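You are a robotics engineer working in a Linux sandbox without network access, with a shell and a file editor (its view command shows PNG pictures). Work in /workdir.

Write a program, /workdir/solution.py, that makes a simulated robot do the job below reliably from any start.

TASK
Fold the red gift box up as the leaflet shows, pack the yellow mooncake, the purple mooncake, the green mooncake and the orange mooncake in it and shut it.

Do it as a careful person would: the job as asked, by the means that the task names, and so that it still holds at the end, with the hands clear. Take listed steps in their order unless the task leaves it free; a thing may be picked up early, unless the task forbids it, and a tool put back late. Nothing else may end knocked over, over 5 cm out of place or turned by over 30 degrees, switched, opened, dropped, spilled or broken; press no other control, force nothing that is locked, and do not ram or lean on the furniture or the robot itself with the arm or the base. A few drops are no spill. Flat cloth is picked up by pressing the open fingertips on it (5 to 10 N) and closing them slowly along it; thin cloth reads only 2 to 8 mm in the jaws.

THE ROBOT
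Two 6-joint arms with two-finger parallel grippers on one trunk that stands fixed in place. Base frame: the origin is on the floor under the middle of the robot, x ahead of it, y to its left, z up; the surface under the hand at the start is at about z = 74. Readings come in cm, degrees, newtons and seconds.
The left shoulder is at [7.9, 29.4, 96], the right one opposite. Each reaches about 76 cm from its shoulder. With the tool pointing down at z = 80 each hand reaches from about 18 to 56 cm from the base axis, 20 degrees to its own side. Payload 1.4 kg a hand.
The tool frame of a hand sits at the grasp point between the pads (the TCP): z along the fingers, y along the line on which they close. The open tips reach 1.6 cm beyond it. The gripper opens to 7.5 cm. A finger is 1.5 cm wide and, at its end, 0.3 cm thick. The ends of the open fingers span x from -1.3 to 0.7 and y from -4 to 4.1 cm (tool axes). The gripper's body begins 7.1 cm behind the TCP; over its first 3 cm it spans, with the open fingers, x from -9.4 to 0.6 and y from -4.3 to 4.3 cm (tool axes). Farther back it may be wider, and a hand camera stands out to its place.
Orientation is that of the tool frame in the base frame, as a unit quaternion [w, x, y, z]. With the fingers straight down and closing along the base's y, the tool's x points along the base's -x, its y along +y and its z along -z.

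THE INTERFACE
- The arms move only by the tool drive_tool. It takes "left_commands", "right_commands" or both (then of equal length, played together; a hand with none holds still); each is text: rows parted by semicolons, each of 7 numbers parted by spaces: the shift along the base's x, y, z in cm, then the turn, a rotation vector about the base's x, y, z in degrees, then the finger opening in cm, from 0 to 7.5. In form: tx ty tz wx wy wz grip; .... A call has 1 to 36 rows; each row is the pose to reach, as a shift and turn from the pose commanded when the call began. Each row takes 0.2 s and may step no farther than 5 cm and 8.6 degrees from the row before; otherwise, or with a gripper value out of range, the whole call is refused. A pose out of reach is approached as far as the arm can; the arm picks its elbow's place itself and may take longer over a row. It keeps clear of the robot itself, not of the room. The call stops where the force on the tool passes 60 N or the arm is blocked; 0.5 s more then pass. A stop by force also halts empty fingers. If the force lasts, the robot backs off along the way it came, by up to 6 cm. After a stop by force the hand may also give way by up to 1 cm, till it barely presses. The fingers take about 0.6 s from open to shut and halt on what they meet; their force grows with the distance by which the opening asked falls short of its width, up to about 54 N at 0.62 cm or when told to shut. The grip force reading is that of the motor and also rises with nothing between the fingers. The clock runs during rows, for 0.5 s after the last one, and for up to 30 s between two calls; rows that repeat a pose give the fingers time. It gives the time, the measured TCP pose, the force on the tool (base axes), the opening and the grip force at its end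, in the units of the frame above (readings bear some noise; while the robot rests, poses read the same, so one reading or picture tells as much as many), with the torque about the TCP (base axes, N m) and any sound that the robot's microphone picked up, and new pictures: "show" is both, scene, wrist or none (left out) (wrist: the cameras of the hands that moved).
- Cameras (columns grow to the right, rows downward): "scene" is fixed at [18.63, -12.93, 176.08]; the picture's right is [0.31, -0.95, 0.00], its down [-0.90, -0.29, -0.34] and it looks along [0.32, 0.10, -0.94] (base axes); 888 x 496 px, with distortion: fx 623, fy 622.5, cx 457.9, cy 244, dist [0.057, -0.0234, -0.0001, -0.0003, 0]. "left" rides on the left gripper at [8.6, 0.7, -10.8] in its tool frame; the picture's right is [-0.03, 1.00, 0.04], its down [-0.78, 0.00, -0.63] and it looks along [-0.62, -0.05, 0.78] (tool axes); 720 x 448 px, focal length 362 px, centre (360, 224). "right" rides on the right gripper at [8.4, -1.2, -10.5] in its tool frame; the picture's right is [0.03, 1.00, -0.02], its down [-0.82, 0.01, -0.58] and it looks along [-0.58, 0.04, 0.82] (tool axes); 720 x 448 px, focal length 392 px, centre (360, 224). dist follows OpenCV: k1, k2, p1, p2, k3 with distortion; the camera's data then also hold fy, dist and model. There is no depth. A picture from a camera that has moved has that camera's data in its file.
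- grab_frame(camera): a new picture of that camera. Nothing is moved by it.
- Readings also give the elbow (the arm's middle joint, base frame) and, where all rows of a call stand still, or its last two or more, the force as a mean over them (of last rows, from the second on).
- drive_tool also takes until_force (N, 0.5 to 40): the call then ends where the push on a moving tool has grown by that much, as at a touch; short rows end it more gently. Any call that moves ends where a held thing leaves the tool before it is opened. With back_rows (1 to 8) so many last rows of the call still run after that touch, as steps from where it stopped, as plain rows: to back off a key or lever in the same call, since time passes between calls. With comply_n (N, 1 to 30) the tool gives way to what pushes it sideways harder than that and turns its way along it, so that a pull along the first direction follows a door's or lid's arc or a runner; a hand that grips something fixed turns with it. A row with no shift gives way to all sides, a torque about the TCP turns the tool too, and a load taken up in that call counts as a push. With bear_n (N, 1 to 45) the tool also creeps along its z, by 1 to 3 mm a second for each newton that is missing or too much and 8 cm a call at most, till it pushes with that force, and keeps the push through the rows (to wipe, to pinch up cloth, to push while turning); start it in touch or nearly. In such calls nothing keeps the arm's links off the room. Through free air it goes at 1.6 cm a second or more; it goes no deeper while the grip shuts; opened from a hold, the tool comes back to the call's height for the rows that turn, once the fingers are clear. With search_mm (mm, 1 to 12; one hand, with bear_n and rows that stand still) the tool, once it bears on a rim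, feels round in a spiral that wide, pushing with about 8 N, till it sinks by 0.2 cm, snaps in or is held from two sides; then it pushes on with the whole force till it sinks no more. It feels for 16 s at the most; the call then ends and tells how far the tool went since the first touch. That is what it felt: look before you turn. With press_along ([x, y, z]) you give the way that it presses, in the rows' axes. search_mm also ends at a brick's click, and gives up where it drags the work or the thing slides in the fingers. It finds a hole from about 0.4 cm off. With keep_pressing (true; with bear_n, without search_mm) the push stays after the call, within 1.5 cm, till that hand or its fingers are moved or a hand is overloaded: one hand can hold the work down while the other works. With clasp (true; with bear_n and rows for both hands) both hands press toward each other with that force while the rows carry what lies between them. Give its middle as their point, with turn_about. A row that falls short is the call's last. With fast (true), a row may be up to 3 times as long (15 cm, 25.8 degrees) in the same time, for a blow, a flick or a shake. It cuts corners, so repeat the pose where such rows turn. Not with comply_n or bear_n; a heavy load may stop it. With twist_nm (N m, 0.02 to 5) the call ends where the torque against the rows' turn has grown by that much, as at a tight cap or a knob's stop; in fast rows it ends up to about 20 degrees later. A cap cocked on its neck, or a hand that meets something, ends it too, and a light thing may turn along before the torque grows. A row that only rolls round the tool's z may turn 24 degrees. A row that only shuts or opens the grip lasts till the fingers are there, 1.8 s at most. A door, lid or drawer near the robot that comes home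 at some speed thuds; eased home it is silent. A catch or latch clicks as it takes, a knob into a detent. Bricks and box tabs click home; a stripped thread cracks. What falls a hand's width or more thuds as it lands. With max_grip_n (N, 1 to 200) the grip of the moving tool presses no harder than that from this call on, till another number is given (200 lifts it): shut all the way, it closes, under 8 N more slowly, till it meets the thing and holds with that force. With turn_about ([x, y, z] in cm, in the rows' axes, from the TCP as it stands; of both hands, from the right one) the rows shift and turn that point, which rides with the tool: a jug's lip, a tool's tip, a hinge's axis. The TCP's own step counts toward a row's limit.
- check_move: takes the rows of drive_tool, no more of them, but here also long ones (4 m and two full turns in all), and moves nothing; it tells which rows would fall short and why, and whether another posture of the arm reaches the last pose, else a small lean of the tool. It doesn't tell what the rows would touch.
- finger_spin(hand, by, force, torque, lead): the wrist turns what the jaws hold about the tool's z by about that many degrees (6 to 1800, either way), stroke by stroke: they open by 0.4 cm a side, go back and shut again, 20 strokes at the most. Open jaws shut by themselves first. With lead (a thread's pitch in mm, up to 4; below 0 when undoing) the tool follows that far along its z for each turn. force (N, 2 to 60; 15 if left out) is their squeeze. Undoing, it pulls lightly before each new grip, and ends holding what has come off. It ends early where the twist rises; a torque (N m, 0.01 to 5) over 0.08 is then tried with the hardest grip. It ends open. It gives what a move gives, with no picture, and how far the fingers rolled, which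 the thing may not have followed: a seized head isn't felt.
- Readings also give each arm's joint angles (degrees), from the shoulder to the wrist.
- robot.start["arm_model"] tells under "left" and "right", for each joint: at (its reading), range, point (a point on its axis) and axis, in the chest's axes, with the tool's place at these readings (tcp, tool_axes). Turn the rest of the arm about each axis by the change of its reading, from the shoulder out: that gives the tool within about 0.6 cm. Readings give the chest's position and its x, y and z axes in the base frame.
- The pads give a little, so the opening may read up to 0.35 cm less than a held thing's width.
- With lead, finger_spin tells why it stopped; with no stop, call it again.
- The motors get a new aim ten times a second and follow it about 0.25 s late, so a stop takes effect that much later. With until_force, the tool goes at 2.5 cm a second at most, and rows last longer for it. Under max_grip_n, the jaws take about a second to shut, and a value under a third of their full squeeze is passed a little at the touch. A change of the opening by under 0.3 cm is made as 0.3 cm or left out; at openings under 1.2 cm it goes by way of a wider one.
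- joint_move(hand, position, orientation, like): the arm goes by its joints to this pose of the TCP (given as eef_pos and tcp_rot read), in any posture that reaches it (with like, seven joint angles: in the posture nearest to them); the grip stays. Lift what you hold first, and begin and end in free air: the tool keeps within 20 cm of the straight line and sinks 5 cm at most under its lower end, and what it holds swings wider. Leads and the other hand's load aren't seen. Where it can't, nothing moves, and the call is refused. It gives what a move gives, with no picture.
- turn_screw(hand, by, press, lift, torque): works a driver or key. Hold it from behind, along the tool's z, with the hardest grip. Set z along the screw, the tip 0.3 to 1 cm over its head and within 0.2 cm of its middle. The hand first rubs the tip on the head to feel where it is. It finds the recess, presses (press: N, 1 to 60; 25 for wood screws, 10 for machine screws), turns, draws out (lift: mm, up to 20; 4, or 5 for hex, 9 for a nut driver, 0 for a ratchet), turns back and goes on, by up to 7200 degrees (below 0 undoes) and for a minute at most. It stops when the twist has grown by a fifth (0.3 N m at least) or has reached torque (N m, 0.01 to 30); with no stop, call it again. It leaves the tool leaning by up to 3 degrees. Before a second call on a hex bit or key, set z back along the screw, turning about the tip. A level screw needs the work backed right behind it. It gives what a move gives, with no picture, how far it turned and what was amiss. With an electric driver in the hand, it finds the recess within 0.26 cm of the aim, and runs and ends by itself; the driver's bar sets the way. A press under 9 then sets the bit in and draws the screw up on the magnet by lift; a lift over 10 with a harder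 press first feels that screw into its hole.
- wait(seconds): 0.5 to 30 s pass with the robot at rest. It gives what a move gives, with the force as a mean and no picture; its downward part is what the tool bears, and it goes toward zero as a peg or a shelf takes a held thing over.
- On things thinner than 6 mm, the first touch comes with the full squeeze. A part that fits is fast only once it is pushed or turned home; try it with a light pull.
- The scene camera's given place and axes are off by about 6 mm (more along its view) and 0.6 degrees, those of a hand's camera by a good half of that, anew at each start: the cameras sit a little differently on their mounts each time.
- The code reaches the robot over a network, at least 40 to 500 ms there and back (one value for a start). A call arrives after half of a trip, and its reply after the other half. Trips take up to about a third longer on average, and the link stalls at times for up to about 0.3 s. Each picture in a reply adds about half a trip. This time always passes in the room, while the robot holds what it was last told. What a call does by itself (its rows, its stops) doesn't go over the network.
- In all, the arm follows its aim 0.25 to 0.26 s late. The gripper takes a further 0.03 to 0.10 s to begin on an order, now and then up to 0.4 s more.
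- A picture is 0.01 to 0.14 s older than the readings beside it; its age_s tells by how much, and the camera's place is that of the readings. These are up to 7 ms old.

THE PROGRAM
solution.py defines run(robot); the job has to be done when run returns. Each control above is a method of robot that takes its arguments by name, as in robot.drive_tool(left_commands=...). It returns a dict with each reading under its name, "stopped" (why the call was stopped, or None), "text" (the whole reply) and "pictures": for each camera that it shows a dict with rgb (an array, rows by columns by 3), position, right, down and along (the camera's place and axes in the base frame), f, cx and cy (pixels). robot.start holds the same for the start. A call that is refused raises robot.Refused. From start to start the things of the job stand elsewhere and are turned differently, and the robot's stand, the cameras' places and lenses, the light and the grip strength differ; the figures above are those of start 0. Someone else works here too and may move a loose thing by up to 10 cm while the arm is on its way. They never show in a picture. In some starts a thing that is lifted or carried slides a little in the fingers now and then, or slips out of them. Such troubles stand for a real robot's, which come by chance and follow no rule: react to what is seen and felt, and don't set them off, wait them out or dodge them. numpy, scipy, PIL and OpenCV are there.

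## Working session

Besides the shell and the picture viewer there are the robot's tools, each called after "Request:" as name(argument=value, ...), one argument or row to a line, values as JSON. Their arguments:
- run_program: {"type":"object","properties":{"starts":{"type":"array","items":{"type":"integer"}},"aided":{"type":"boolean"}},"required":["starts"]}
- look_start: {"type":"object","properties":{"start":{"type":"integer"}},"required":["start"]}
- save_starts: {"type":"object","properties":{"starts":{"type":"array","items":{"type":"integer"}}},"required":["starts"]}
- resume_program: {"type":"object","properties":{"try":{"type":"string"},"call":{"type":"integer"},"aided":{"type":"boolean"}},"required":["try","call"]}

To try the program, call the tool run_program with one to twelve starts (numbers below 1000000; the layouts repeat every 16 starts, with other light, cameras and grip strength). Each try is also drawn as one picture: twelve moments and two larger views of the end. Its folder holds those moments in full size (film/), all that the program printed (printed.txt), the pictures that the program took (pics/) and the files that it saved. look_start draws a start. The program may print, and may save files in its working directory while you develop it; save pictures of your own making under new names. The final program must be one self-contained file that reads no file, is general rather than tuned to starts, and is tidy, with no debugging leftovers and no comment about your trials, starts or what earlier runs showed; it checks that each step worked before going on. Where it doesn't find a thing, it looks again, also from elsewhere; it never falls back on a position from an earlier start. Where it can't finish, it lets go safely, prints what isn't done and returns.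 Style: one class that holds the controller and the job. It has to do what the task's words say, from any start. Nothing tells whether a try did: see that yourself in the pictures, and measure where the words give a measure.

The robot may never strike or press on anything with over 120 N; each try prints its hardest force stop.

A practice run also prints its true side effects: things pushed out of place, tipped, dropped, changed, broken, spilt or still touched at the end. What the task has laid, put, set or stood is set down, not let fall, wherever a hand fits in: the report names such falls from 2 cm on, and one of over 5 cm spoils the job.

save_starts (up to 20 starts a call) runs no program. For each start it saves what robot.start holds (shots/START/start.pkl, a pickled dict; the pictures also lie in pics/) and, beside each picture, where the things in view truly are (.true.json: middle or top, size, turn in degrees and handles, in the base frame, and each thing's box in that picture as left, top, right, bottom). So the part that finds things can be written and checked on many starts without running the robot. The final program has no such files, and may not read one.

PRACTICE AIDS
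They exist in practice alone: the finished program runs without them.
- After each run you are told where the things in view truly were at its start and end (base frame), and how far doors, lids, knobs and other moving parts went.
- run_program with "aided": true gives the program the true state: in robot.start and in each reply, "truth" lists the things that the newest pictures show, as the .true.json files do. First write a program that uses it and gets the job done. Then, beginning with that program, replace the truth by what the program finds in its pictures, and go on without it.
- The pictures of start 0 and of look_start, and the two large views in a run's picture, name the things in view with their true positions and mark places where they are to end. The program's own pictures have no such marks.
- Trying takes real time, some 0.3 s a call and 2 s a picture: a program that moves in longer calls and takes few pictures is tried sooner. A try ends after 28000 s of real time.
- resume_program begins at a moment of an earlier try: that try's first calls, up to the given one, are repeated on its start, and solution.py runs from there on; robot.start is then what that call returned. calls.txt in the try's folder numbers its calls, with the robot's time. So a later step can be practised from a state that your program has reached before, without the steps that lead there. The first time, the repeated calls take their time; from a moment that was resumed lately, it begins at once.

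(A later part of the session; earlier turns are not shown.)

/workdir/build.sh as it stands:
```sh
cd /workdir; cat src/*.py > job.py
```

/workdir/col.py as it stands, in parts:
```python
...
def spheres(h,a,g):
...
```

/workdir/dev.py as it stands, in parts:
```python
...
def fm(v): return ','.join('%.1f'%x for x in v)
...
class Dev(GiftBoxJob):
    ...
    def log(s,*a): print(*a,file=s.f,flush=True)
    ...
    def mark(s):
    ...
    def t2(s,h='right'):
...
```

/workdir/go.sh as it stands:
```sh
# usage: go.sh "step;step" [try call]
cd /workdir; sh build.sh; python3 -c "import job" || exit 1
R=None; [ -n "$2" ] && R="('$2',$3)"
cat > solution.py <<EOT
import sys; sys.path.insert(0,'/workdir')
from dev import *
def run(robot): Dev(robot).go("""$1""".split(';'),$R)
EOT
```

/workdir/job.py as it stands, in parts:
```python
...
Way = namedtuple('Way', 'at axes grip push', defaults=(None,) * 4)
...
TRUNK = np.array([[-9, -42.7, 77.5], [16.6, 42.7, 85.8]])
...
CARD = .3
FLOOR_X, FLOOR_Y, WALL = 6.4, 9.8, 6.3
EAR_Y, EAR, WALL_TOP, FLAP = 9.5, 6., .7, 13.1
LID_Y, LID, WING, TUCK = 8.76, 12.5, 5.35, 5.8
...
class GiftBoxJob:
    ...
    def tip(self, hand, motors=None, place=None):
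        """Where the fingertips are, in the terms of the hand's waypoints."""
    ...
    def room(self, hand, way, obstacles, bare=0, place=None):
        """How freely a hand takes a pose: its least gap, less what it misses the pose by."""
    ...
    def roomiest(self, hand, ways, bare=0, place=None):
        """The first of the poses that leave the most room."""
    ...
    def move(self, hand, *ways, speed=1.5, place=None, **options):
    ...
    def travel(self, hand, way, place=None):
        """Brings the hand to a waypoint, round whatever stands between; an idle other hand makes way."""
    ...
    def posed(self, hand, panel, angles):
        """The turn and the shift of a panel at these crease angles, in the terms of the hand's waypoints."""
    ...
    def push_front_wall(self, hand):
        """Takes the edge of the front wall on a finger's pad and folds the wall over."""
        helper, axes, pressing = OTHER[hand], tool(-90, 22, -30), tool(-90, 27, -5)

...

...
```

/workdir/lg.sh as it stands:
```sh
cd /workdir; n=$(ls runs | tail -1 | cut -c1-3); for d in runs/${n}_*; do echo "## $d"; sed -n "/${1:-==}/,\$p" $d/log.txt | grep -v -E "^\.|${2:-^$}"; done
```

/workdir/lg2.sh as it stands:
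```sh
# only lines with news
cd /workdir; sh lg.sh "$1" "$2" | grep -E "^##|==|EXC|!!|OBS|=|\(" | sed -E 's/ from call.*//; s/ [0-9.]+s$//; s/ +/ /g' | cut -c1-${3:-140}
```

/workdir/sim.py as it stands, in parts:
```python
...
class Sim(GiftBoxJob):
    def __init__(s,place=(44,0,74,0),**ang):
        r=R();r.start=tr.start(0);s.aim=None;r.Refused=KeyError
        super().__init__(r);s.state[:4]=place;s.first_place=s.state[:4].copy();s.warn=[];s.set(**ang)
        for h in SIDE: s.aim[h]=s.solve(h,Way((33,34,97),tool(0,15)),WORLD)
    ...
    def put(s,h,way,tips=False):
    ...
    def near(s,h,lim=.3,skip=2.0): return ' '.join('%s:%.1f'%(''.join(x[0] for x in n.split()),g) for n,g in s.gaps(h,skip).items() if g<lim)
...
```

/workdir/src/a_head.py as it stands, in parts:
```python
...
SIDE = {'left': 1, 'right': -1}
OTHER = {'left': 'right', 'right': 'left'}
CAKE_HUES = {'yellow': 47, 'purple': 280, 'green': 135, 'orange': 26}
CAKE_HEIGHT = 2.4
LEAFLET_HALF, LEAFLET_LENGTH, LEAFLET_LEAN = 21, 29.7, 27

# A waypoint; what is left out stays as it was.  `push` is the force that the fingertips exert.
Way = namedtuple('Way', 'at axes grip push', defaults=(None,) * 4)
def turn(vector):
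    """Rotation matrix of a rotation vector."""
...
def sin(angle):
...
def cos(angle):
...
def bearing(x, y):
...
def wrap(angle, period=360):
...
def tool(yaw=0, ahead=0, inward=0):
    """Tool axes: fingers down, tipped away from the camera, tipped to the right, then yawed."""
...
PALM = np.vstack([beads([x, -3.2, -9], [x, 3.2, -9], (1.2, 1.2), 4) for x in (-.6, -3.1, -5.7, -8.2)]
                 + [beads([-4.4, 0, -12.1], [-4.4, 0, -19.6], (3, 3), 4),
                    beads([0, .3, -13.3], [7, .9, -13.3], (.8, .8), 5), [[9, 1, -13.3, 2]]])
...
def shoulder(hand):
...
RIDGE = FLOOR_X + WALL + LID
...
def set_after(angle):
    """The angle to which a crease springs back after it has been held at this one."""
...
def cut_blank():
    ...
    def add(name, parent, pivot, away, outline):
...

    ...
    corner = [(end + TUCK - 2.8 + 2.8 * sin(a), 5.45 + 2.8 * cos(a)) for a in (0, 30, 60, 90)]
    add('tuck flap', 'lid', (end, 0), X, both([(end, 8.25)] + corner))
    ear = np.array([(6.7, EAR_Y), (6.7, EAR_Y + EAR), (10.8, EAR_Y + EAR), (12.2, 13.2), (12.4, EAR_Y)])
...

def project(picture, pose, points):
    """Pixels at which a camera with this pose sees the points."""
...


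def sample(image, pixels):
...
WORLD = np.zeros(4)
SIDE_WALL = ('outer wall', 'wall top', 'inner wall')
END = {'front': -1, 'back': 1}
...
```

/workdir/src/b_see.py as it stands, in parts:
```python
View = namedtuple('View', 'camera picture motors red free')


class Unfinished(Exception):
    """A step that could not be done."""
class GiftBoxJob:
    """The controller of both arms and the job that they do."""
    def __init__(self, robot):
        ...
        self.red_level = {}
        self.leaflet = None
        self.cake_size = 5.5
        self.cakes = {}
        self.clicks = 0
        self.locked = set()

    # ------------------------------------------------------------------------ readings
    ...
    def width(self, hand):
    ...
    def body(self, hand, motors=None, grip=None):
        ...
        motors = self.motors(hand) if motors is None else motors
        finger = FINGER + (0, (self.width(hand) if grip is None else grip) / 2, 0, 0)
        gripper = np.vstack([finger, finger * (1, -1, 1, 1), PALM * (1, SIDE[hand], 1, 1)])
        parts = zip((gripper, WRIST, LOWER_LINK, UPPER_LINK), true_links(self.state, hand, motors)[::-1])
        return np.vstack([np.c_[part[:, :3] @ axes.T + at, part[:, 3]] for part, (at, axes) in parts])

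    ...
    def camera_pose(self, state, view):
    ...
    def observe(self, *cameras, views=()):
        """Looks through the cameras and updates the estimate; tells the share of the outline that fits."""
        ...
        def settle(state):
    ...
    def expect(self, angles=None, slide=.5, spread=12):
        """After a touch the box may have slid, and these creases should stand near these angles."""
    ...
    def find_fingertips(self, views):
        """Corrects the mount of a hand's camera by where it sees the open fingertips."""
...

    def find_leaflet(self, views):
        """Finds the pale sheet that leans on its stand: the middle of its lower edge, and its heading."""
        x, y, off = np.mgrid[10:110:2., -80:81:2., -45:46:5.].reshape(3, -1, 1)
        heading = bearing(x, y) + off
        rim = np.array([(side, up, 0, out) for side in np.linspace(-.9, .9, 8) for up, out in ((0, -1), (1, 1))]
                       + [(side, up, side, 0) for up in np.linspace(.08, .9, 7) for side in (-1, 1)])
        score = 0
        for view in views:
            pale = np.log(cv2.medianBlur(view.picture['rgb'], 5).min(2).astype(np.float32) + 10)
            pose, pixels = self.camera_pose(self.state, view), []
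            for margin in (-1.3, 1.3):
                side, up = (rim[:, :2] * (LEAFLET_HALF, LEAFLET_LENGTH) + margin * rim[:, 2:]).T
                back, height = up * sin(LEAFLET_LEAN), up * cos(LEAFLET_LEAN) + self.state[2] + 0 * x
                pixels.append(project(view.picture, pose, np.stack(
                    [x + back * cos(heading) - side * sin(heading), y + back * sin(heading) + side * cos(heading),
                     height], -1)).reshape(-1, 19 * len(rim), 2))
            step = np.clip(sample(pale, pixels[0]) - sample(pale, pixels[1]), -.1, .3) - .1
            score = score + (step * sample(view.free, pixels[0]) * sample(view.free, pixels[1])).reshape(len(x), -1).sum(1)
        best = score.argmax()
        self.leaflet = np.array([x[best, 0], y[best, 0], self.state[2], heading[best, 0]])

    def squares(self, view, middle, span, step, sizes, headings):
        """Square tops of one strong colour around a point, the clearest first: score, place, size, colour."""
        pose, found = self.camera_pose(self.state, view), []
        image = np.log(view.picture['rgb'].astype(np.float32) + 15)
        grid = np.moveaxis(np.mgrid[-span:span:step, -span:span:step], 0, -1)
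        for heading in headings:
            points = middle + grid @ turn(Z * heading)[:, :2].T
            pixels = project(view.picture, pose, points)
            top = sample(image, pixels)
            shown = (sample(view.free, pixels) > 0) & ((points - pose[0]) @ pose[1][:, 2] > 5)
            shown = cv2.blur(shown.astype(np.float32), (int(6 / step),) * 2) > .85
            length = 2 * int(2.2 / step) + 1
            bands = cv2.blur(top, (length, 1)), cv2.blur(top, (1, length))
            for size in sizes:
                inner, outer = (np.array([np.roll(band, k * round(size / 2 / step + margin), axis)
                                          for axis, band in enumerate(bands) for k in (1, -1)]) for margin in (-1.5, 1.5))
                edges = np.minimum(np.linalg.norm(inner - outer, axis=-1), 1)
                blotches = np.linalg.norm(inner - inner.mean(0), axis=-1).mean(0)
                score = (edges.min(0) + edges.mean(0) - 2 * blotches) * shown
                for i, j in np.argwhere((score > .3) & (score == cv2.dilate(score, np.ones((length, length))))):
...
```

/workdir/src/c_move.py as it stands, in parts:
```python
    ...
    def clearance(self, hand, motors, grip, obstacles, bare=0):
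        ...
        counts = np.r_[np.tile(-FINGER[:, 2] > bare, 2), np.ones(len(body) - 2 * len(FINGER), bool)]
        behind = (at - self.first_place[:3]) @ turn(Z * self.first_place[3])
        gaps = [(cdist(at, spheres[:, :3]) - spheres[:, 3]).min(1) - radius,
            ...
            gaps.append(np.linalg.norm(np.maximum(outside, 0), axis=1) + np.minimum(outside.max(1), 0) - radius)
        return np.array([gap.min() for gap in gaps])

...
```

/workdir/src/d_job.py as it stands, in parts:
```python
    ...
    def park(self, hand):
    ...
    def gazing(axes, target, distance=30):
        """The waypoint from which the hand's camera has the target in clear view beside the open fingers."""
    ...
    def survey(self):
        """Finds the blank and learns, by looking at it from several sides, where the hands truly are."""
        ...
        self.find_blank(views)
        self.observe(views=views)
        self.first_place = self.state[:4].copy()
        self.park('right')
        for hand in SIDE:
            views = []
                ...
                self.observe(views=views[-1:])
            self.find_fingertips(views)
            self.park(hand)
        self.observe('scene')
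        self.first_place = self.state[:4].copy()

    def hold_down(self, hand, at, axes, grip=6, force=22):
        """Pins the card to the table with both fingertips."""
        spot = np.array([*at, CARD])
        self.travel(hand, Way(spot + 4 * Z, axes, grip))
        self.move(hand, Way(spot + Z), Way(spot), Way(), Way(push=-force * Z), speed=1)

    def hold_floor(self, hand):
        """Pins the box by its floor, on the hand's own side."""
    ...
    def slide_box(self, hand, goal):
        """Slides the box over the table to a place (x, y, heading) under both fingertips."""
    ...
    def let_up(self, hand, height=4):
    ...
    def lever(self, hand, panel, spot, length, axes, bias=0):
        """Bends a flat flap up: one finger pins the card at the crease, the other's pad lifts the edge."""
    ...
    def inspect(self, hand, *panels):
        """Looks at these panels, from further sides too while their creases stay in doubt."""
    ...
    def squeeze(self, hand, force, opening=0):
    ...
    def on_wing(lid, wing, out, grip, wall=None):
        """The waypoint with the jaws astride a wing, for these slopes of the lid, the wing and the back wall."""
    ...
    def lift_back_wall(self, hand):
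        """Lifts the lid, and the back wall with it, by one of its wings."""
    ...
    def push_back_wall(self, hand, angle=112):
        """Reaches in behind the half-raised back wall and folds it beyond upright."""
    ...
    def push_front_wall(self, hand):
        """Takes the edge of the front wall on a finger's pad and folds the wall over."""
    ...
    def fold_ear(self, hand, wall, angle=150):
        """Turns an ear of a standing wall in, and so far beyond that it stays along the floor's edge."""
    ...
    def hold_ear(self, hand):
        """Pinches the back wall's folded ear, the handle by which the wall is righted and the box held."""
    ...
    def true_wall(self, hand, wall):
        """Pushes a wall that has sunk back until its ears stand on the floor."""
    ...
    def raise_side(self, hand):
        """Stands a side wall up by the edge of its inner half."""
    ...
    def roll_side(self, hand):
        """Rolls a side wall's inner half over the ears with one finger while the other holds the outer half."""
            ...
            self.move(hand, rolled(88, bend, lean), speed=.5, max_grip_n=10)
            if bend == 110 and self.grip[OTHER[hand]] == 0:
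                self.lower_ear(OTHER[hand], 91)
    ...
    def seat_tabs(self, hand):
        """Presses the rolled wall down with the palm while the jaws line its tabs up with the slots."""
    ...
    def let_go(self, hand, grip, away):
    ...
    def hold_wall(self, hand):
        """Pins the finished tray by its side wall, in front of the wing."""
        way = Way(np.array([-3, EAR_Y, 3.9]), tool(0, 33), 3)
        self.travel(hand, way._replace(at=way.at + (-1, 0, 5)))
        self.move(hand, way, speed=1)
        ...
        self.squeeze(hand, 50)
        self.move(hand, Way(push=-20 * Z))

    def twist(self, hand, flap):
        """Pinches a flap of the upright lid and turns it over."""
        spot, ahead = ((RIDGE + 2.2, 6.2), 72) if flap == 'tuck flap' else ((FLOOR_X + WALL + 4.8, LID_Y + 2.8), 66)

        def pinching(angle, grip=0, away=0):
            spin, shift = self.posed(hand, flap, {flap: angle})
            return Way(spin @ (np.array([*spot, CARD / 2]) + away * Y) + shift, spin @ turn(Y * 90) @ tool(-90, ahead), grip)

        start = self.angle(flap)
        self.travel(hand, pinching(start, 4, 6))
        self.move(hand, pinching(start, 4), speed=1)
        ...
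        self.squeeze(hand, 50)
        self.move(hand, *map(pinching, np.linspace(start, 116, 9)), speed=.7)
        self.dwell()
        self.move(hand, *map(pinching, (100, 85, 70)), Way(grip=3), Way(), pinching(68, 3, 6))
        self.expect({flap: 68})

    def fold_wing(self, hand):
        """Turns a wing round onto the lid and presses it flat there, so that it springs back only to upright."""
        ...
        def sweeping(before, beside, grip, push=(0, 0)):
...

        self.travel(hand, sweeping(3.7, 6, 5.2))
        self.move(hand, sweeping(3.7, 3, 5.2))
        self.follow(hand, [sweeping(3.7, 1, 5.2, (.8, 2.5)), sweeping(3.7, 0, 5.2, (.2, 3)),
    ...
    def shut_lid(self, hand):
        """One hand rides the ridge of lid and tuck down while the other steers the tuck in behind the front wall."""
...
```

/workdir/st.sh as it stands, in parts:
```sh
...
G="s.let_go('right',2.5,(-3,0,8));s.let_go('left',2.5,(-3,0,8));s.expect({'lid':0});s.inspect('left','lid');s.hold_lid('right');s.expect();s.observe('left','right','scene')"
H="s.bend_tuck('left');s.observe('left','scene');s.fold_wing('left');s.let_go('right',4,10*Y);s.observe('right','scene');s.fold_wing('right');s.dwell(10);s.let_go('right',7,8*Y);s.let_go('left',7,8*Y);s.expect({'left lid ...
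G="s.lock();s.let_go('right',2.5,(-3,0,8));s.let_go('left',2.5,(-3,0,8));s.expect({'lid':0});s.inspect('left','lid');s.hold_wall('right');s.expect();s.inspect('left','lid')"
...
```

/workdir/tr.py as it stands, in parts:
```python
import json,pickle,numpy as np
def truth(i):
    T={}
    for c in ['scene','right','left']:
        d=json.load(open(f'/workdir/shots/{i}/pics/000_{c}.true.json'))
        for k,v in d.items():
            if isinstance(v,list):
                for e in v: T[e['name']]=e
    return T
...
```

```bash
cd /workdir && python3 - <<'E'
p='src/b_see.py';s=open(p).read()
s=s[:s.index("    def find_leaflet")]
s+='''    def find_leaflet(self, views):
        """Finds the pale printed sheet that leans on its stand: the middle of its lower edge, and its heading."""
        x, y, off = np.mgrid[10:110:2., -80:81:2., -35:36:3.5].reshape(3, -1, 21, 1)
        poses = np.array([x, y, 0 * x + self.state[2], bearing(x, y) + off])
        rim = np.array([(side, up, 0, out) for side in np.linspace(-.9, .9, 8) for up, out in ((0, -1), (1, 1))]
                       + [(side, up, side, 0) for up in np.linspace(.08, .9, 7) for side in (-1, 1)])
        spots = rim[:, :2] - .05 * rim[:, 2:], rim[:, :2] + .05 * rim[:, 2:], np.mgrid[-.75:1:.5, .15:1:.25].reshape(2, -1).T
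        score = 0
        for view in views:
            pose = self.camera_pose(self.state, view)
            inner, outer, face = (project(view.picture, pose, on_leaflet(poses, part)).reshape(len(x), -1, 2) for part in spots)
            pale = np.log(cv2.medianBlur(view.picture['rgb'], 5).min(2).astype(np.float32) + 10)
            ink = np.minimum(cv2.morphologyEx(pale, cv2.MORPH_GRADIENT, np.ones((21, 21))), .7)
            step = np.clip(sample(pale, inner) - sample(pale, outer), -.1, .3)
            for gain in ((step - .1) * sample(view.free, inner) * sample(view.free, outer),
                         .3 * (sample(ink, face) - .5) * sample(view.free, face)):
                score = score + gain.reshape(len(x), 21, -1).sum(2)
        self.leaflet = poses.reshape(4, -1)[:, score.argmax()]

    def squares(self, view, middle, span, step, sizes, headings):
        """Square tops in the colour of a cake around a point, the clearest first."""
        pose, found = self.camera_pose(self.state, view), []
        image = np.log(view.picture['rgb'].astype(np.float32) + 15)
        grid = np.moveaxis(np.mgrid[-span:span:step, -span:span:step], 0, -1)
        length, margin = 2 * int(2.2 / step) + 1, max(1.5, .17 / step)
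        for heading in headings:
            points = middle + grid @ turn(Z * heading)[:, :2].T
            pixels = project(view.picture, pose, points + CAKE_HEIGHT * Z)
            top = sample(image, pixels)
            shown = (sample(view.free, pixels) > 0) & ((points - pose[0]) @ pose[1][:, 2] > 5)
            shown = cv2.blur(shown.astype(np.float32), (int(6 / step),) * 2) > .85
            bands = cv2.blur(top, (length, 1)), cv2.blur(top, (1, length))
            for size in sizes:
                inner, outer = (np.array([np.roll(band, k * round(size / 2 / step + out), axis)
                                          for axis, band in enumerate(bands) for k in (1, -1)]) for out in (-margin, margin))
                edges = np.minimum(np.linalg.norm(inner - outer, axis=-1), 1)
                blotches = np.linalg.norm(inner - inner.mean(0), axis=-1).mean(0)
                score = (1.6 * edges.min(0) + .4 * edges.mean(0) - 2 * blotches) * shown
                for i, j in np.argwhere((score > .28) & (score == cv2.dilate(score, np.ones((length, length))))):
                    colour = np.exp(np.median(inner[:, i, j], 0)) - 15
                    hue, saturation, _ = cv2.cvtColor(colour[None, None], cv2.COLOR_RGB2HSV)[0, 0]
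                    stands_out = (inner - outer)[:, i, j, 0].min() > .03
                    if (70 < hue < 330 and saturation > .2) or (14 < hue <= 70 and saturation > .45 and stands_out):
                        found.append(Square(score[i, j], np.r_[points[i, j], heading], size, hue))
        found.sort(key=lambda square: -square.score)
        return [square for i, square in enumerate(found)
                if all(np.linalg.norm(square.place[:2] - other.place[:2]) > 4 for other in found[:i])]

'''
s=s.replace("View = namedtuple('View', 'camera picture motors red free')\n","View = namedtuple('View', 'camera picture motors red free')\nSquare = namedtuple('Square', 'score place size hue')\n")
open(p,'w').write(s)
p='src/a_head.py';s=open(p).read()
s=s.replace('''def project(picture''','''def on_leaflet(pose, spots):
    """Points of the leaflet, given across (-1 to 1) and up its face (0 to 1)."""
    x, y, z, heading = pose
    side, up = (spots * np.array([LEAFLET_HALF, LEAFLET_LENGTH])).T
    back = up * sin(LEAFLET_LEAN)
    return np.stack([x + back * cos(heading) - side * sin(heading), y + back * sin(heading) + side * cos(heading),
                     z + up * cos(LEAFLET_LEAN)], -1)


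def project(picture''')
open(p,'w').write(s)
E
sh build.sh; cat > t13.py <<'E'
from job import *
from tr import *
import time,sys
np.set_printoptions(suppress=True,linewidth=220,precision=0)
class R: pass
for i in range(24):
    T=truth(i);r=R();r.start=start(i);s=GiftBoxJob(r)
    V=[s.view(c,p) for c,p in r.start['pictures'].items()]
    b=T['red gift box'];s.state[:4]=*b['centre'],b['yaw']+90;s.state[2]-=.15
    s.find_leaflet(V);o=[]
    for v in V:
      for q in s.squares(v,np.array([40,0,s.state[2]]),70,.35,[5.3],range(0,90,15)):
        l=(q.place[:3]-s.leaflet[:3])@turn(Z*s.leaflet[3])
        if not(-50<l[0]<0 and abs(l[1])<60): continue
        d,n=min((np.linalg.norm(q[1][:2]-e['centre'][:2]),k) for k,e in T.items() if 'cake' in k)
        o.append('%s%s %.1f h%d'%(v.camera[0]*(v.camera!='scene'),n[0].upper() if d<4 else '?%d,%d'%tuple(l[:2]),q[0],q[3]))
    print(i,'%d %d %d'%tuple(s.leaflet[[0,1,3]]),'|'.join(o))
E
python3 t13.py | cut -c1-150
```

```text
0 72 4 0 P 0.8 h314|rO 1.3 h23|rY 1.0 h36|r?-30,23 0.9 h16|lP 0.8 h324|lG 0.7 h95|l?-39,20 0.4 h21|lP 0.4 h22
1 62 -10 -9 Y 1.2 h35|O 1.0 h20|G 0.7 h89|?-33,33 0.3 h24|?-31,-38 0.3 h25|rO 0.9 h22|rP 0.9 h320|rY 0.8 h38|rG 0.7 h101|r?-17,-34 0.5 h27|r?-41,21 0.
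2 62 12 14 G 0.8 h109|Y 0.7 h43|r?-39,-31 1.1 h25|rG 0.6 h79|lO 1.0 h27|l?-40,-18 0.7 h20|l?-34,-27 0.5 h28|l?-17,13 0.3 h28
3 74 -8 -2 Y 1.0 h38|O 0.8 h20|P 0.7 h277|lG 0.9 h103|l?-38,-26 0.6 h329|l?-26,-33 0.4 h34|l?-34,50 0.4 h33
4 66 -8 -13 Y 1.5 h48|O 1.2 h27|G 0.9 h116|rY 1.3 h46|rP 1.2 h295|r?-21,-35 1.1 h46|lO 0.3 h28
5 70 -12 -9 P 0.8 h301|G 0.7 h96|Y 0.6 h38|?-41,-25 0.3 h19|lO 1.0 h23|lY 0.6 h41|l?-44,42 0.3 h22|l?-26,15 0.3 h21|l?-46,21 0.3 h21|l?-3,-28 0.3 h21
6 78 24 13 Y 1.2 h46|P 0.8 h287|G 0.4 h100|O 0.4 h27|r?-45,-45 0.3 h36|r?-45,-17 0.3 h31|lP 1.4 h325|l?-25,-34 0.8 h41|l?-32,-24 0.6 h76|l?-32,-29 0.4
7 78 26 18 O 0.8 h28|Y 0.8 h46|P 0.8 h276|G 0.7 h113|r?-46,-19 0.3 h34|l?-29,-22 0.3 h31
8 48 -44 -39 G 0.8 h93|Y 0.6 h36|O 0.6 h21|rG 1.0 h101|lY 1.0 h40|l?-27,22 0.6 h16|l?-22,25 0.4 h91
9 64 16 14 P 0.8 h279|O 0.7 h25|rO 1.4 h27|l?-13,17 0.4 h18|l?-25,26 0.3 h19
10 76 4 3 O 1.1 h25|G 0.8 h108|?-30,21 0.3 h25|rY 0.7 h45|r?-29,-27 0.3 h16|lG 0.7 h92|l?-14,-36 0.6 h295
11 82 10 3 O 1.0 h31|P 0.9 h284|l?-16,-29 0.8 h30|lY 0.8 h42|l?-46,31 0.6 h29|l?-13,-32 0.5 h30
12 70 -18 -10 Y 0.8 h36|P 0.6 h303|rY 0.8 h41|lP 0.6 h282
13 64 12 7 Y 0.9 h44|G 0.5 h101|rO 1.0 h23|rY 0.9 h35|r?-23,28 0.5 h25|l?-20,-17 0.9 h90|lO 0.8 h23|l?-27,41 0.5 h27
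14 72 4 0 O 0.7 h19|P 0.7 h287|G 0.6 h103|rO 1.1 h24|r?-41,-26 0.6 h38|r?-38,-48 0.3 h40|r?-42,-11 0.3 h31|lO 1.8 h26|lP 0.9 h288|lG 0.8 h98|l?-39,39 
15 64 -10 -5 P 1.3 h284|G 0.9 h104|r?-33,-38 1.4 h41|rP 1.3 h304|rG 1.0 h92|rY 0.8 h38|rO 0.4 h22|r?-22,-41 0.3 h41|lY 1.3 h40|lO 0.9 h26|l?-41,19 0.4
16 72 4 3 P 1.3 h282|G 0.7 h107|?-44,3 0.5 h33|?-44,8 0.3 h30|rY 0.8 h40|rG 0.7 h93|rO 0.6 h23|r?-26,37 0.3 h41|r?-31,32 0.3 h41|l?-17,-26 1.5 h294|l?
17 62 -10 -12 O 1.1 h25|Y 1.0 h41|rY 1.0 h41|rG 0.5 h111|lP 0.7 h327|l?-37,44 0.7 h23|l?-15,-24 0.6 h79
18 62 12 17 Y 1.4 h46|P 1.1 h303|G 0.8 h101|?-49,-34 0.3 h43|?-46,-36 0.3 h42|rG 0.6 h107|r?-38,-36 0.4 h35|lP 1.0 h292|lO 1.0 h29|lY 0.5 h48|l?-31,-2
19 72 -8 -6 O 1.3 h19|Y 1.1 h34|G 0.5 h84|P 0.5 h305|rP 0.6 h314|lG 1.3 h89
20 66 -8 -6 Y 1.5 h46|O 1.3 h28|G 0.6 h114|rP 0.9 h306|r?-33,-22 0.5 h23|lO 1.7 h26|l?-34,40 0.3 h27
21 70 -12 -13 Y 1.0 h42|O 0.8 h26|P 0.8 h285|rO 0.7 h29|r?-30,20 0.3 h17|lY 0.3 h45
22 80 26 14 Y 1.3 h38|P 0.8 h309|G 0.7 h94|r?-49,-48 0.3 h19|l?-26,-36 0.8 h32|l?-32,-26 0.7 h93
23 76 28 16 P 0.9 h296|Y 0.9 h39|O 0.7 h23|G 0.7 h102|r?-48,-48 0.3 h40|lO 0.7 h23|l?-14,-39 0.4 h42|l?-37,59 0.4 h43
```

```bash
cd /workdir && python3 - <<'E'
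p='src/c_move.py';s=open(p).read()
a=s.index("        behind = (at - self.first_place");b=s.index("        return np.array([gap.min()")
s=s[:a]+'''        x, y, z = ((at - self.leaflet[:3]) @ turn(Z * self.leaflet[3])).T
        stand = np.c_[z * sin(LEAFLET_LEAN) - x * cos(LEAFLET_LEAN), np.abs(y) - LEAFLET_HALF,
                      z - LEAFLET_LENGTH * cos(LEAFLET_LEAN)] - 1
        gaps = [(cdist(at, spheres[:, :3]) - spheres[:, 3]).min(1) - radius,
                (card.query(at, distance_upper_bound=12)[0] - radius - CARD)[counts],
                (at[:, 2] - radius - self.state[2])[counts]]
        for outside in (np.maximum(TRUNK[0] - at, at - TRUNK[1]), stand):
            gaps.append(np.linalg.norm(np.maximum(outside, 0), axis=1) + np.minimum(outside.max(1), 0) - radius)
'''+s[b:]
open(p,'w').write(s)
s=open('sim.py').read()
s=s.replace("s.first_place=s.state[:4].copy();","s.leaflet=np.array([80,0,74,0.]);")
open('sim.py','w').write(s)
E
sh build.sh; cat > t14.py <<'E'
from sim import *
s=Sim((44,0,74,0),bw=89,fw=90,fe=90,be=90,ow=90,wt=90,iw=90,tf=66)
flap='left lid wing'
for an,x in ((5,-3.5),(15,-3.5),(33,-3),(33,1),(50,0),(50,3)):
  r=s.put('right',Way(np.array([x,EAR_Y,3.9]),tool(0,an),1));o=[]
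  for ahead in (58,66,74):
    for angle in (100,108,116):
        spin,shift=s.posed('left',flap,{flap:angle})
        q=s.put('left',Way(spin@np.array([FLOOR_X+WALL+4.8,LID_Y+2.8,.15])+shift,spin@turn(Y*90)@tool(-90,ahead),0))
        o.append('%.1f'%q[2]+(('/t%.1f/f%.1f/m%d'%(s.gaps('left')['tuck flap'],min(s.gaps('left')[k] for k in('front wall','left wall top')),q[1])) if an==5 else ''))
  print(an,x,s.near('right'),*o)
E
python3 t14.py | cut -c1-260
```

```text
5 -3.5 tf:-0.9 rlw:-0.2 row:0.0 rwt:-0.1 riw:-0.1 4.7/t-0.5/f5.2/m0 1.8/t-0.7/f4.8/m0 -0.9/t-0.9/f4.2/m0 5.6/t-0.6/f3.9/m0 2.4/t-0.9/f3.4/m0 -0.6/t-0.7/f2.6/m0 7.3/t0.5/f2.9/m0 4.0/t-0.1/f2.4/m0 0.8/t-0.6/f1.6/m0
15 -3.5 tf:-0.8 row:0.0 rwt:-0.0 riw:-0.1 5.0 2.2 -0.8 5.1 2.0 -1.1 6.1 2.7 -0.3
33 -3 row:0.0 rwt:-0.1 riw:-0.1 2.6 -0.0 -2.5 2.8 -0.4 -3.8 3.8 0.4 -3.3
33 1 row:0.0 rwt:-0.1 riw:-0.1 4.2 1.4 -1.5 5.2 2.2 -1.1 6.1 3.1 -0.7
50 0 row:0.0 rwt:-0.1 riw:-0.1 3.6 1.2 -0.7 3.0 0.1 -2.7 3.2 -0.3 -4.0
50 3 row:0.0 rwt:-0.1 riw:-0.1 3.8 1.1 -1.4 3.8 0.6 -2.7 4.7 1.3 -2.6
```

```bash
cd /workdir && python3 - <<'E'
p='src/d_job.py';s=open(p).read()
s=s.replace("""        self.observe(views=views)
        self.first_place = self.state[:4].copy()
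        self.park('right')""","""        self.observe(views=views)
        self.find_leaflet(views)
        self.park('right')
        seen = []""")
s=s.replace("""            self.find_fingertips(views)
            self.park(hand)
        self.observe('scene')
        self.first_place = self.state[:4].copy()
""","""            self.find_fingertips(views)
            self.travel(hand, Way((38, 30, 99), tool(-25, 55), 7.5), WORLD)
            seen.append(self.view(hand))
            self.park(hand)
        seen.append(self.view('scene'))
        if self.observe(views=seen[-1:]) < .5:
            raise Unfinished('the blank is not to be seen')
        self.find_leaflet(seen)
        self.table_front = self.on_table(self.obstacles('left')[0].data)[:, 0].min() - 1
""")
s=s.replace("way = Way(np.array([-3, EAR_Y, 3.9]), tool(0, 33), 3)","way = Way(np.array([-1.5, EAR_Y, 3.9]), tool(0, 46), 3)")
s=s.replace("way._replace(at=way.at + (-1, 0, 5)))","way._replace(at=way.at + (-2, 0, 4.5)))")
s=s.replace("        self.move(hand, Way(push=-20 * Z))\n","        self.move(hand, Way(push=-16 * Z))\n")
s=s.replace("""        spot, ahead = ((RIDGE + 2.2, 6.2), 72) if flap == 'tuck flap' else ((FLOOR_X + WALL + 4.8, LID_Y + 2.8), 66)""",
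"""        spot, most = ((RIDGE + 2.2, 6.2), 116) if flap == 'tuck flap' else ((FLOOR_X + WALL + 4.5, LID_Y + 2.8), 104)""")
s=s.replace("tool(-90, ahead), grip)\n\n        start = self.angle(flap)","tool(-90, 72), grip)\n\n        start = self.angle(flap)")
s=s.replace("np.linspace(start, 116, 9)","np.linspace(start, most, 9)")
s=s.replace("""*map(pinching, (100, 85, 70)), Way(grip=3), Way(), pinching(68, 3, 6))
        self.expect({flap: 68})""","""*map(pinching, np.linspace(most, rest, 4)), Way(grip=3), Way(), pinching(rest, 3, 6))
        self.expect({flap: rest})""")
s=s.replace("        start = self.angle(flap)\n","        start, rest = self.angle(flap), set_after(most)\n")
s=s.replace("""self.travel(hand, sweeping(3.7, 6, 5.2))
        self.move(hand, sweeping(3.7, 3, 5.2))""","""self.travel(hand, sweeping(3.3, 6.5, 5.2))
        self.move(hand, sweeping(3.3, 3, 5.2))""")
open(p,'w').write(s)
p='src/b_see.py';s=open(p).read()
s=s.replace("        self.leaflet = None\n","        self.leaflet = None\n        self.table_front = None\n")
open(p,'w').write(s)
open('src/e_cake.py','w').write('''
    # ------------------------------------------------------------------------ the mooncakes

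    def on_table(self, points):
        """Points in the frame of the leaflet, which stands square at the back of the table."""
        return (points - self.leaflet[:3]) @ turn(Z * self.leaflet[3])

    @staticmethod
    def nearer_hand(place):
        return 'left' if place[1] > 0 else 'right'

    def sight(self, name, view, ruled_out):
        """The place in a view that looks most like this cake and is not known to be something else."""
        best = .3, None
        for square in self.squares(view, np.array([40, 0, self.state[2]]), 75, .35, [self.cake_size - .1], range(0, 90, 15)):
            back, side, _ = self.on_table(square.place[:3])
            score = square.score - abs(np.log(square.hue / CAKE_HUES[name]))
            if (self.table_front - 8 < back < 25 * (abs(side) > LEAFLET_HALF + 12) and abs(side) < 65
                    and .5 < square.hue / CAKE_HUES[name] < 1.55 and score > best[0] - .25 * (best[1] is None)
                    and all(np.linalg.norm(square.place[:2] - other[:2]) > 4 for other in [*self.cakes.values(), *ruled_out])):
                best = score, square.place
        return best[1]

    def measure(self, view, place):
        """The exact place and size of a cake that lies near this place, if it does."""
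        rough = self.squares(view, place[:3], 6.5, .2, (5, 5.4, 5.8), np.arange(0, 90, 6))
        fine = rough and self.squares(view, rough[0].place[:3], 4.2, .07, np.arange(4.9, 6.3, .14),
                                      rough[0].place[3] + np.arange(-4.5, 5, 1.5))
        return fine[0] if fine and fine[0].score > .4 else None

    def look_at(self, place):
        """A view of a place on the table from above."""
        hand = self.nearer_hand(place)
        frame = np.r_[place[:3], bearing(*(place[:3] - shoulder(hand))[:2])]
        ways = [self.gazing(tool(yaw, ahead), 0 * Z, distance) for distance in (28, 36) for ahead in (20, 35, 5, 50)
                for yaw in (0, -40, 40)]
        self.travel(hand, self.roomiest(hand, ways, place=frame), frame)
        self.idle.add(hand)
        return self.view(hand)

    def locate(self, name):
        """Finds a cake from close by: where it lay last, else where a camera shows it, else by a search."""
        hint, ruled_out = self.cakes.pop(name, None), []
        search = [np.array([x, k * y, self.state[2]]) for x, y in ((48, 28), (28, 38), (60, 10), (50, 48), (15, 52)) for k in (1, -1)]
        for _ in range(30):
            hint = self.sight(name, self.view('scene'), ruled_out) if hint is None else hint
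            if hint is None and not search:
                break
            view = self.look_at(search.pop(0) if hint is None else hint)
            if hint is not None:
                cake = self.measure(view, hint)
                if cake:
                    self.cakes[name], self.cake_size = cake.place, cake.size
                    return
                ruled_out.append(hint)
            hint = self.sight(name, view, ruled_out)
        raise Unfinished(f'the {name} mooncake is not to be found')

    def grasps(self, aheads):
        """Waypoints with the jaws astride a cake, in the cake's frame."""
        return [Way(turn(Z * yaw) @ (min(.3, (25 - ahead) / 30), 0, .7), tool(yaw, ahead), 7.5)
                for ahead in aheads for yaw in (0, 90, -90, 180)]

    def pick(self, name, aheads):
        """Takes a cake gently and lifts it; tells the hand, and its pose in the frame of the cake."""
        for _ in range(5):
            self.locate(name)
            place = self.cakes.pop(name)
            hand = self.nearer_hand(place)
            way = self.roomiest(hand, self.grasps(aheads), 3.5, place)
            self.cakes[name] = place
            self.travel(hand, way._replace(at=way.at + 5.5 * Z), place)
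            self.settle(hand)
            cake = self.measure(self.view(hand), place)
            self.idle.add(hand)
            if not cake or np.linalg.norm(cake.place[:2] - place[:2]) > 1.5 or abs(wrap(cake.place[3] - place[3], 90)) > 10:
                continue
            place = np.r_[cake.place[:3], place[3] + wrap(cake.place[3] - place[3], 90)]
            self.move(hand, way._replace(at=way.at + 2.6 * Z), place=place, speed=1)
            self.settle(hand)
            self.move(hand, way, place=place, speed=.7)
            self.squeeze(hand, CAKE_GRIP)
            self.squeeze(hand, CAKE_GRIP)
            held = Way(*self.tip(hand, place=place))
            self.move(hand, Way(way.at + 4 * Z), place=place, speed=.7)
            if self.holds_cake(hand):
                quarter = turn(-Z * 90 * round(bearing(*held.axes[:2, 1]) / 90 - 1))
                self.idle.discard(hand)
                self.carried[hand] = name
                del self.cakes[name]
                return hand, Way(quarter @ held.at, quarter @ held.axes)
            self.move(hand, Way(grip=7.5))
        raise Unfinished(f'the {name} mooncake cannot be picked up')

    def holds_cake(self, hand):
        return abs(self.width(hand) - self.cake_size) < .7

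    def put(self, hand, held, place, height, short=0):
        """Sets the cake down, `short` of its place, and slides it home; tells whether it was held to the end."""
        name = self.carried[hand]
        self.travel(hand, held._replace(at=held.at + (-short, 0, height)), place)
        self.settle(hand)
        kept = self.holds_cake(hand)
        if kept:
            self.move(hand, Way(held.at + (-short, 0, .5)), place=place, speed=.7)
            self.settle(hand)
            self.move(hand, Way(held.at + .3 * Z), Way(), Way(held.at - .1 * Z), Way(), place=place, speed=.3)
            self.move(hand, Way(grip=self.width(hand) + .9), Way(), Way(), place=place)
            self.move(hand, Way(held.at + (-short, 0, height + 1)), place=place, speed=1)
        del self.carried[hand]
        self.move(hand, Way(grip=7.5))
        self.cakes[name] = place
        self.idle.add(hand)
        return kept

    def ease(self, place, aheads):
        """How freely a cake at this place can be taken with the fingers at each of these slopes."""
        hand = self.nearer_hand(place)
        obstacles = self.obstacles(hand)
        return min(max(self.room(hand, way, obstacles, 3.5, place) for way in self.grasps([ahead])) for ahead in aheads)

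    @staticmethod
    def clear_by(place, boxes):
        """How far a place lies outside the room that the hands need around the box at any of its places."""
        x, y, _ = np.array([(place[:3] - box[:3]) @ turn(Z * box[3]) for box in boxes]).T
        return np.max([np.abs(y) - 36, -21 - x, x - 36], 0).min()

    def set_aside(self, name, boxes):
        """Moves a cake to where it is out of the way and easy to take up again."""
        for _ in range(4):
            start = self.cakes.pop(name)
            for hand in SIDE:
                self.park(hand)
            if self.clear_by(start, boxes) > -1.5 and self.ease(start, SLOPES) > 0:
                self.cakes[name] = start
                return
            spots = []
            for back, side in np.mgrid[self.table_front + 5:5:3, -54:55:3].reshape(2, -1).T:
                at = self.leaflet[:3] + turn(Z * self.leaflet[3]) @ (back, side, 0)
                hand = self.nearer_hand(at)
                out = (at - shoulder(hand))[:2]
                gap = min([np.linalg.norm(at - other[:3]) for other in self.cakes.values()])
                cost = (4 * max(0, -self.clear_by(at, boxes)) + 20 * max(0, 11 - gap) + abs(np.linalg.norm(out) - 42) / 4
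                        + max(0, abs(side) - 48) + 100 * (hand != self.nearer_hand(start)))
                spots.append((cost, *at, bearing(*out)))
            spot = max((np.array(spot[1:]) for spot in sorted(spots)[:12]), key=lambda spot: min(.5, self.ease(spot, SLOPES)))
            self.cakes[name] = start
            self.put(*self.pick(name, (25, 12, 40, 0, 52)), spot, 4)
            self.locate(name)

    def pack(self, name, end, side):
        """Lays a cake into a quarter of the box, as far back as it goes, so that the tuck finds room in front."""
        hand, held = self.pick(name, [SLOPES[end > 0]])
        size = self.width(hand) + .05
        self.expect()
        self.inspect(OTHER[hand], 'front wall')
        x = FLOOR_X - CARD / 2 - size * (1 - end / 2)
        place = np.r_[self.state[:3] + turn(Z * self.state[3]) @ (x, side * (size / 2 + .9), CARD), self.state[3]]
        return self.put(hand, held, place, WALL + 1.5, 1.2 if end > 0 else FLOOR_X - CARD / 2 - size)
''')
open('src/f_main.py','w').write('''
    # ------------------------------------------------------------------------ the job

    def until(self, aim, done, action, tries=3):
        """Repeats an action until its aim is met."""
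        for attempt in range(tries):
            if done():
                return
            action(attempt)
        if not done():
            raise Unfinished(f'could not {aim}')

    def bend(self, panel, least, action):
        self.until('fold the ' + panel, lambda: self.angle(panel) > least, action)

    def bench(self):
        """The place for the box at which both hands reach all round it."""
        def cost(place):
            corners = self.on_table(place[:3] + np.array([(-12.7, 12, 0), (-12.7, -12, 0), (-5, 24, 0), (-5, -24, 0),
                                                          (21, 10, 0), (21, -10, 0)]) @ turn(Z * place[3]).T)[:, 0]
            return (np.sum(((place - (44, 0, place[2], 0)) / (2, 4, 1, 7)) ** 2) + np.linalg.norm(place[:2] - self.state[:2]) / 5
                    + max(0, self.table_front - corners.min()) ** 2 / 4 + max(0, corners.max()) ** 2 / 4)

        return min((np.array([x, y, self.state[2], heading]) for x in range(40, 50) for y in range(-8, 9, 2)
                    for heading in range(-15, 16, 3)), key=cost)

    def make_room(self):
        for name in CAKE_HUES:
            self.locate(name)
        boxes = self.state[:4].copy(), self.bench()
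        for name in sorted(self.cakes, key=lambda name: -self.clear_by(self.cakes[name], boxes)):
            self.set_aside(name, boxes)

    def fold_end_walls(self):
        self.expect()
        self.inspect('left', 'back wall')
        hand = self.first = max(SIDE, key=self.wing_room)
        self.bend('back wall', 25, lambda attempt: self.lift_back_wall(hand))
        self.bend('back wall', 55, lambda attempt: self.push_back_wall(hand))
        bench = self.bench()
        self.until('slide the box into reach', lambda: (np.abs(self.state[:4] - bench) < (2, 3, 9, 7)).all(),
                   lambda attempt: self.slide_box(hand, bench[[0, 1, 3]]), 5)
        self.bend('front wall', 75, lambda attempt: self.push_front_wall('left'))

    def wing_room(self, hand):
        obstacles = self.obstacles(hand)[0], np.array([[0, 0, 0, 0]])
        ways = [Way(np.array([20, 11, 0]), tool(0, 28, inward), 7) for inward in (5, -48)]
        ways += [self.on_wing(78 * t, 42, 1.8, 0, 95 * t) for t in (0, .5, 1)]
        return sum(self.room(hand, way, obstacles, 9) for way in ways)

    def fold_ears(self):
        for hand in SIDE:
            self.bend(hand + ' inner wall', 10, lambda attempt: self.lever(hand, hand + ' inner wall', (-1, 16.8), 6.1, tool(0, 25)))
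        for hand in (OTHER[self.first], self.first):
            self.hold_floor(OTHER[hand])
            for wall in END:
                self.bend(f'{hand} {wall} ear', 75, lambda attempt: self.fold_ear(hand, wall))
            if hand != self.first:
                self.let_up(OTHER[hand])

    def fold_side_walls(self):
        first, second = self.first, OTHER[self.first]
        self.bend(first + ' outer wall', 35, lambda attempt: self.raise_side(first))
        self.true_wall(first, 'front')
        self.let_up(second)
        self.inspect(first, first + ' outer wall')
        self.hold_ear(second)
        self.roll_side(first)
        self.latch(first)
        self.move(second, Way(push=0 * Z), Way(grip=2), Way())
        at, axes = self.tip(second)
        self.move(second, Way(at - 3 * axes[:, 2] + 4 * Z))
        self.inspect(second, second + ' outer wall')
        self.bend(second + ' outer wall', 35, lambda attempt: self.raise_side(second))
        self.roll_side(second)
        self.latch(second)
        for hand in SIDE:
            self.let_go(hand, 2.5, (-3, 0, 8))
        self.expect({'lid': 0})
        self.inspect(first, 'lid')

    def latch(self, hand):
        if not self.seat_tabs(hand):
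            raise Unfinished(f'the tabs of the {hand} wall did not click')
        self.squeeze(hand, 30)
        angles = dict(zip([f'{hand} {name}' for name in (*SIDE_WALL, 'front ear', 'back ear')] + ['front wall'],
                          (89.6, 87, 93, 89.6, 89.6, 89.5)))
        self.locked |= set(angles)
        self.expect(angles, 1, .5)

    def pack_cakes(self):
        waiting = list(CAKE_HUES)
        for end, side in ((1, 1), (1, -1), (-1, 1), (-1, -1)):
            name = max(waiting, key=lambda name: side * np.sign(self.cakes[name][1]) * 50 + end * self.cakes[name][0])
            if not any(self.pack(name, end, side) for _ in range(4)):
                raise Unfinished(f'the {name} mooncake keeps slipping')
            waiting.remove(name)

    def fold_lid_flaps(self):
        for hand in SIDE:
            self.expect()
            self.inspect(hand, 'lid')
            self.hold_wall(OTHER[hand])
            self.expect()
            self.inspect(hand, 'lid')
            self.bend('tuck flap', 50, lambda attempt: (self.twist(hand, 'tuck flap'), self.inspect(hand, 'tuck flap', 'lid')))
            self.bend(hand + ' lid wing', 90, lambda attempt: self.fold_wing(hand))
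            self.let_go(OTHER[hand], 3, (-2, 0, 5))

    def close_box(self):
        self.expect()
        self.inspect('left', 'lid')
        self.shut_lid('right')

    def run(self):
        steps = {'find the blank': self.survey, 'find the mooncakes and make room': self.make_room,
                 'stand the front and back walls up': self.fold_end_walls, 'turn the ears in': self.fold_ears,
                 'roll the side walls over': self.fold_side_walls, 'pack the mooncakes': self.pack_cakes,
                 'fold the wings and the tuck': self.fold_lid_flaps, 'shut the lid': self.close_box}
        try:
            for aim, step in list(steps.items()):
                step()
                del steps[aim]
        except (Unfinished, self.robot.Refused) as trouble:
            print(f'Stopped, as {trouble}. Not done: {"; ".join(steps)}.')
        for hand in SIDE:
            self.park(hand)


def run(robot):
    GiftBoxJob(robot).run()
''')
p='src/a_head.py';s=open(p).read()
s=s.replace("CAKE_HEIGHT = 2.4\n","CAKE_HEIGHT = 2.4\nCAKE_GRIP = 4       # N; well under what dents a cake\nSLOPES = (22, 42)   # of the fingers, to pass the front wall and the open lid with a cake\n")
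open(p,'w').write(s)
p='src/b_see.py';s=open(p).read()
s=s.replace("        self.cakes = {}\n","        self.cakes = {}\n        self.carried = {}\n        self.first = 'left'\n")
s=s.replace("""        gripper = np.vstack([finger, finger * (1, -1, 1, 1), PALM * (1, SIDE[hand], 1, 1)])
""","""        load = [(x, y, .6 * x - .5, 1.3) for x in (-1.8, 1.8) for y in (-1.9, 1.9) if hand in self.carried]
        gripper = np.vstack([finger, finger * (1, -1, 1, 1), PALM * (1, SIDE[hand], 1, 1), *load])
""".replace(".6 * x - .5","-.6 * x - .5"))
s=s.replace("(self.width(hand) if grip is None else grip) / 2, 0, 0)","(self.width(hand) if grip is None or hand in self.carried else grip) / 2, 0, 0)")
open(p,'w').write(s)
p='src/d_job.py';s=open(p).read()
s=s.replace("if bend == 110 and self.grip[OTHER[hand]] == 0:","if bend == 110 and hand == self.first:")
open(p,'w').write(s)
s=open('dev.py').read()
s=s[:s.index("    def t2(")]
s+='''    def measure(s,view,place):
        r=super().measure(view,place);T=[(np.linalg.norm(place[:2]-e['centre'][:2]),k,e) for k,e in s.T.items() if 'cake' in k]
        if T: d,k,e=min(T,key=lambda t:t[0]);s.log(' %3d MEAS'%s.n,k[:3],'d%.1f'%d,'%.2f err %s y%.0f sz%.1f h%d'%(r.score,fm(r.place[:2]-e['centre'][:2]),wrap(r.place[3]-e['yaw'],90),r.size-e['size'][0],r.hue) if r else 'NONE')
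        return r
    def until(s,aim,*a):
        s.log('--',aim,s.n);s.mark();super().until(aim,*a)
ALL='s.survey();s.make_room();s.fold_end_walls();s.fold_ears();s.fold_side_walls();s.pack_cakes();s.fold_lid_flaps();s.close_box()'
'''
open('dev.py','w').write(s)
E
cat > st.sh <<'E'
S1="s.survey();s.make_room()";S2="s.fold_end_walls()";S3="s.fold_ears()";S4="s.fold_side_walls()";S5="s.pack_cakes()";S6="s.fold_lid_flaps()";S7="s.close_box()"
E
. ./st.sh; sh go.sh "$S1"
```

```text
(no output)
```

Request:
run_program(
  starts=[0],
  aided=true,
)

```text
start 0: the program ran to its end; ended at 52 s after 39 calls; force stops 0; side effects: none; picture: runs/069_start0/film.png
truly, at the start (base frame, cm): red gift box middle [41.1, 4.8, 74.2], turned -88.0 degrees; yellow mooncake middle [48.2, 31.4, 75.2], turned -49.0 degrees; red gift box inside top [41.5, 4.8, 74.3], turned -88.0 degrees; purple mooncake middle [59.1, -26.0, 75.2], turned -62.0 degrees; green mooncake middle [50.6, 41.9, 75.2], turned 158.0 degrees; orange mooncake middle [30.7, -20.9, 75.2], turned 83.0 degrees; red gift box right front ear middle [32.0, -7.8, 74.2], turned to -0.0 degrees (shut 90.0, open 0.0); red gift box front wall middle [31.6, 4.5, 74.2], turned to 0.0 degrees (shut 90.0, open 0.0); red gift box left front ear middle [31.3, 16.9, 74.2], turned to -0.0 degrees (shut 90.0, open 0.0); red gift box left wall top middle [40.6, 21.3, 74.2], turned to 0.0 degrees (shut 90.0, open 0.0); red gift box left outer wall middle [40.7, 17.8, 74.2], turned to 0.0 degrees (shut 90.0, open 0.0); red gift box left inner wall middle [40.5, 24.7, 74.2], turned to 0.0 degrees (shut 90.0, open 0.0); red gift box right outer wall middle [41.5, -8.2, 74.2], turned to 0.0 degrees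 (shut 90.0, open 0.0); red gift box right wall top middle [41.6, -11.7, 74.2], turned to 0.0 degrees (shut 90.0, open 0.0); red gift box right inner wall middle [41.7, -15.1, 74.2], turned to 0.0 degrees (shut 90.0, open 0.0); red gift box left back ear middle [50.1, 17.4, 74.2], turned to 0.0 degrees (shut 90.0, open 0.0)
truly, at the end (base frame, cm): red gift box middle [41.1, 4.8, 74.2], turned -88.0 degrees; yellow mooncake middle [48.2, 31.4, 75.2], turned -49.0 degrees; red gift box inside top [41.5, 4.8, 74.3], turned -88.0 degrees; purple mooncake middle [59.1, -26.0, 75.2], turned -62.0 degrees; green mooncake middle [50.6, 41.9, 75.2], turned 158.0 degrees; orange mooncake middle [30.7, -20.9, 75.2], turned 83.0 degrees; red gift box left inner wall middle [40.5, 24.7, 74.2], turned to 0.0 degrees (shut 90.0, open 0.0); red gift box right front ear middle [32.0, -7.8, 74.2], turned to -0.0 degrees (shut 90.0, open 0.0); red gift box left wall top middle [40.6, 21.3, 74.2], turned to 0.0 degrees (shut 90.0, open 0.0); red gift box right inner wall middle [41.7, -15.1, 74.2], turned to 0.0 degrees (shut 90.0, open 0.0); red gift box right wall top middle [41.6, -11.7, 74.2], turned to 0.0 degrees (shut 90.0, open 0.0); red gift box left outer wall middle [40.7, 17.8, 74.2], turned to 0.0 degrees (shut 90.0, open 0.0); red gift box right outer wall middle [41.5, -8.2, 74.2], turned to 0.0 degrees (shut 90.0, open 0.0); red gift box left back ear middle [50.1, 17.4, 74.2], turned to 0.0 degrees (shut 90.0, open 0.0); red gift box left front ear middle [31.3, 16.9, 74.2], turned to -0.0 degrees (shut 90.0, open 0.0); red gift box front wall middle [31.6, 4.5, 74.2], turned to 0.0 degrees (shut 90.0, open 0.0)
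truly, parts that move: red gift box right front ear turns from 90 (shut) to 0 (open) degrees: -0 at the start, -0 to -0 on the way, -0 at the end; red gift box front wall turns from 90 (shut) to 0 (open) degrees: 0 at the start, 0 to 0 on the way, 0 at the end; red gift box left front ear turns from 90 (shut) to 0 (open) degrees: -0 at the start, -0 to -0 on the way, -0 at the end; red gift box left wall top turns from 90 (shut) to 0 (open) degrees: 0 at the start, 0 to 0 on the way, 0 at the end; red gift box left outer wall turns from 90 (shut) to 0 (open) degrees: 0 at the start, 0 to 0 on the way, 0 at the end; red gift box left inner wall turns from 90 (shut) to 0 (open) degrees: 0 at the start, 0 to 0 on the way, 0 at the end; red gift box right outer wall turns from 90 (shut) to 0 (open) degrees: 0 at the start, 0 to 0 on the way, 0 at the end; red gift box right wall top turns from 90 (shut) to 0 (open) degrees: 0 at the start, 0 to 0 on the way, 0 at the end
```

```bash
cd /workdir && sed -i 's/OBS|=/OBS|MEAS|--|=/' lg2.sh && sh lg2.sh "== s.make" "settle|follow" | head -60
```

```text
## runs/069_start0
== s.make_room()
 27 MEAS yel d0.9 1.19 err 0.2,-0.2 y-0 sz0.0 h41
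 30 MEAS pur d0.6 0.61 err 0.4,-0.8 y-1 sz0.0 h322
 35 MEAS gre d0.7 0.55 err 1.3,2.6 y-2 sz-0.1 h88
 !! {'right hand out of reach, approached as far as the arm can': "row 12 (row 12: the arm would meet the robot's body; short by 0.6 cm and 
 !! {'right hand out of reach, approached as far as the arm can': "row 1 (row 1: the arm would meet the robot's body; short by 2.6 cm and 2.
EXC Refused('it found no way there; nothing moved') [('make_room', 1511), ('locate', 1372), ('look_at', 1360), ('travel', 867), ('regain', 7
```

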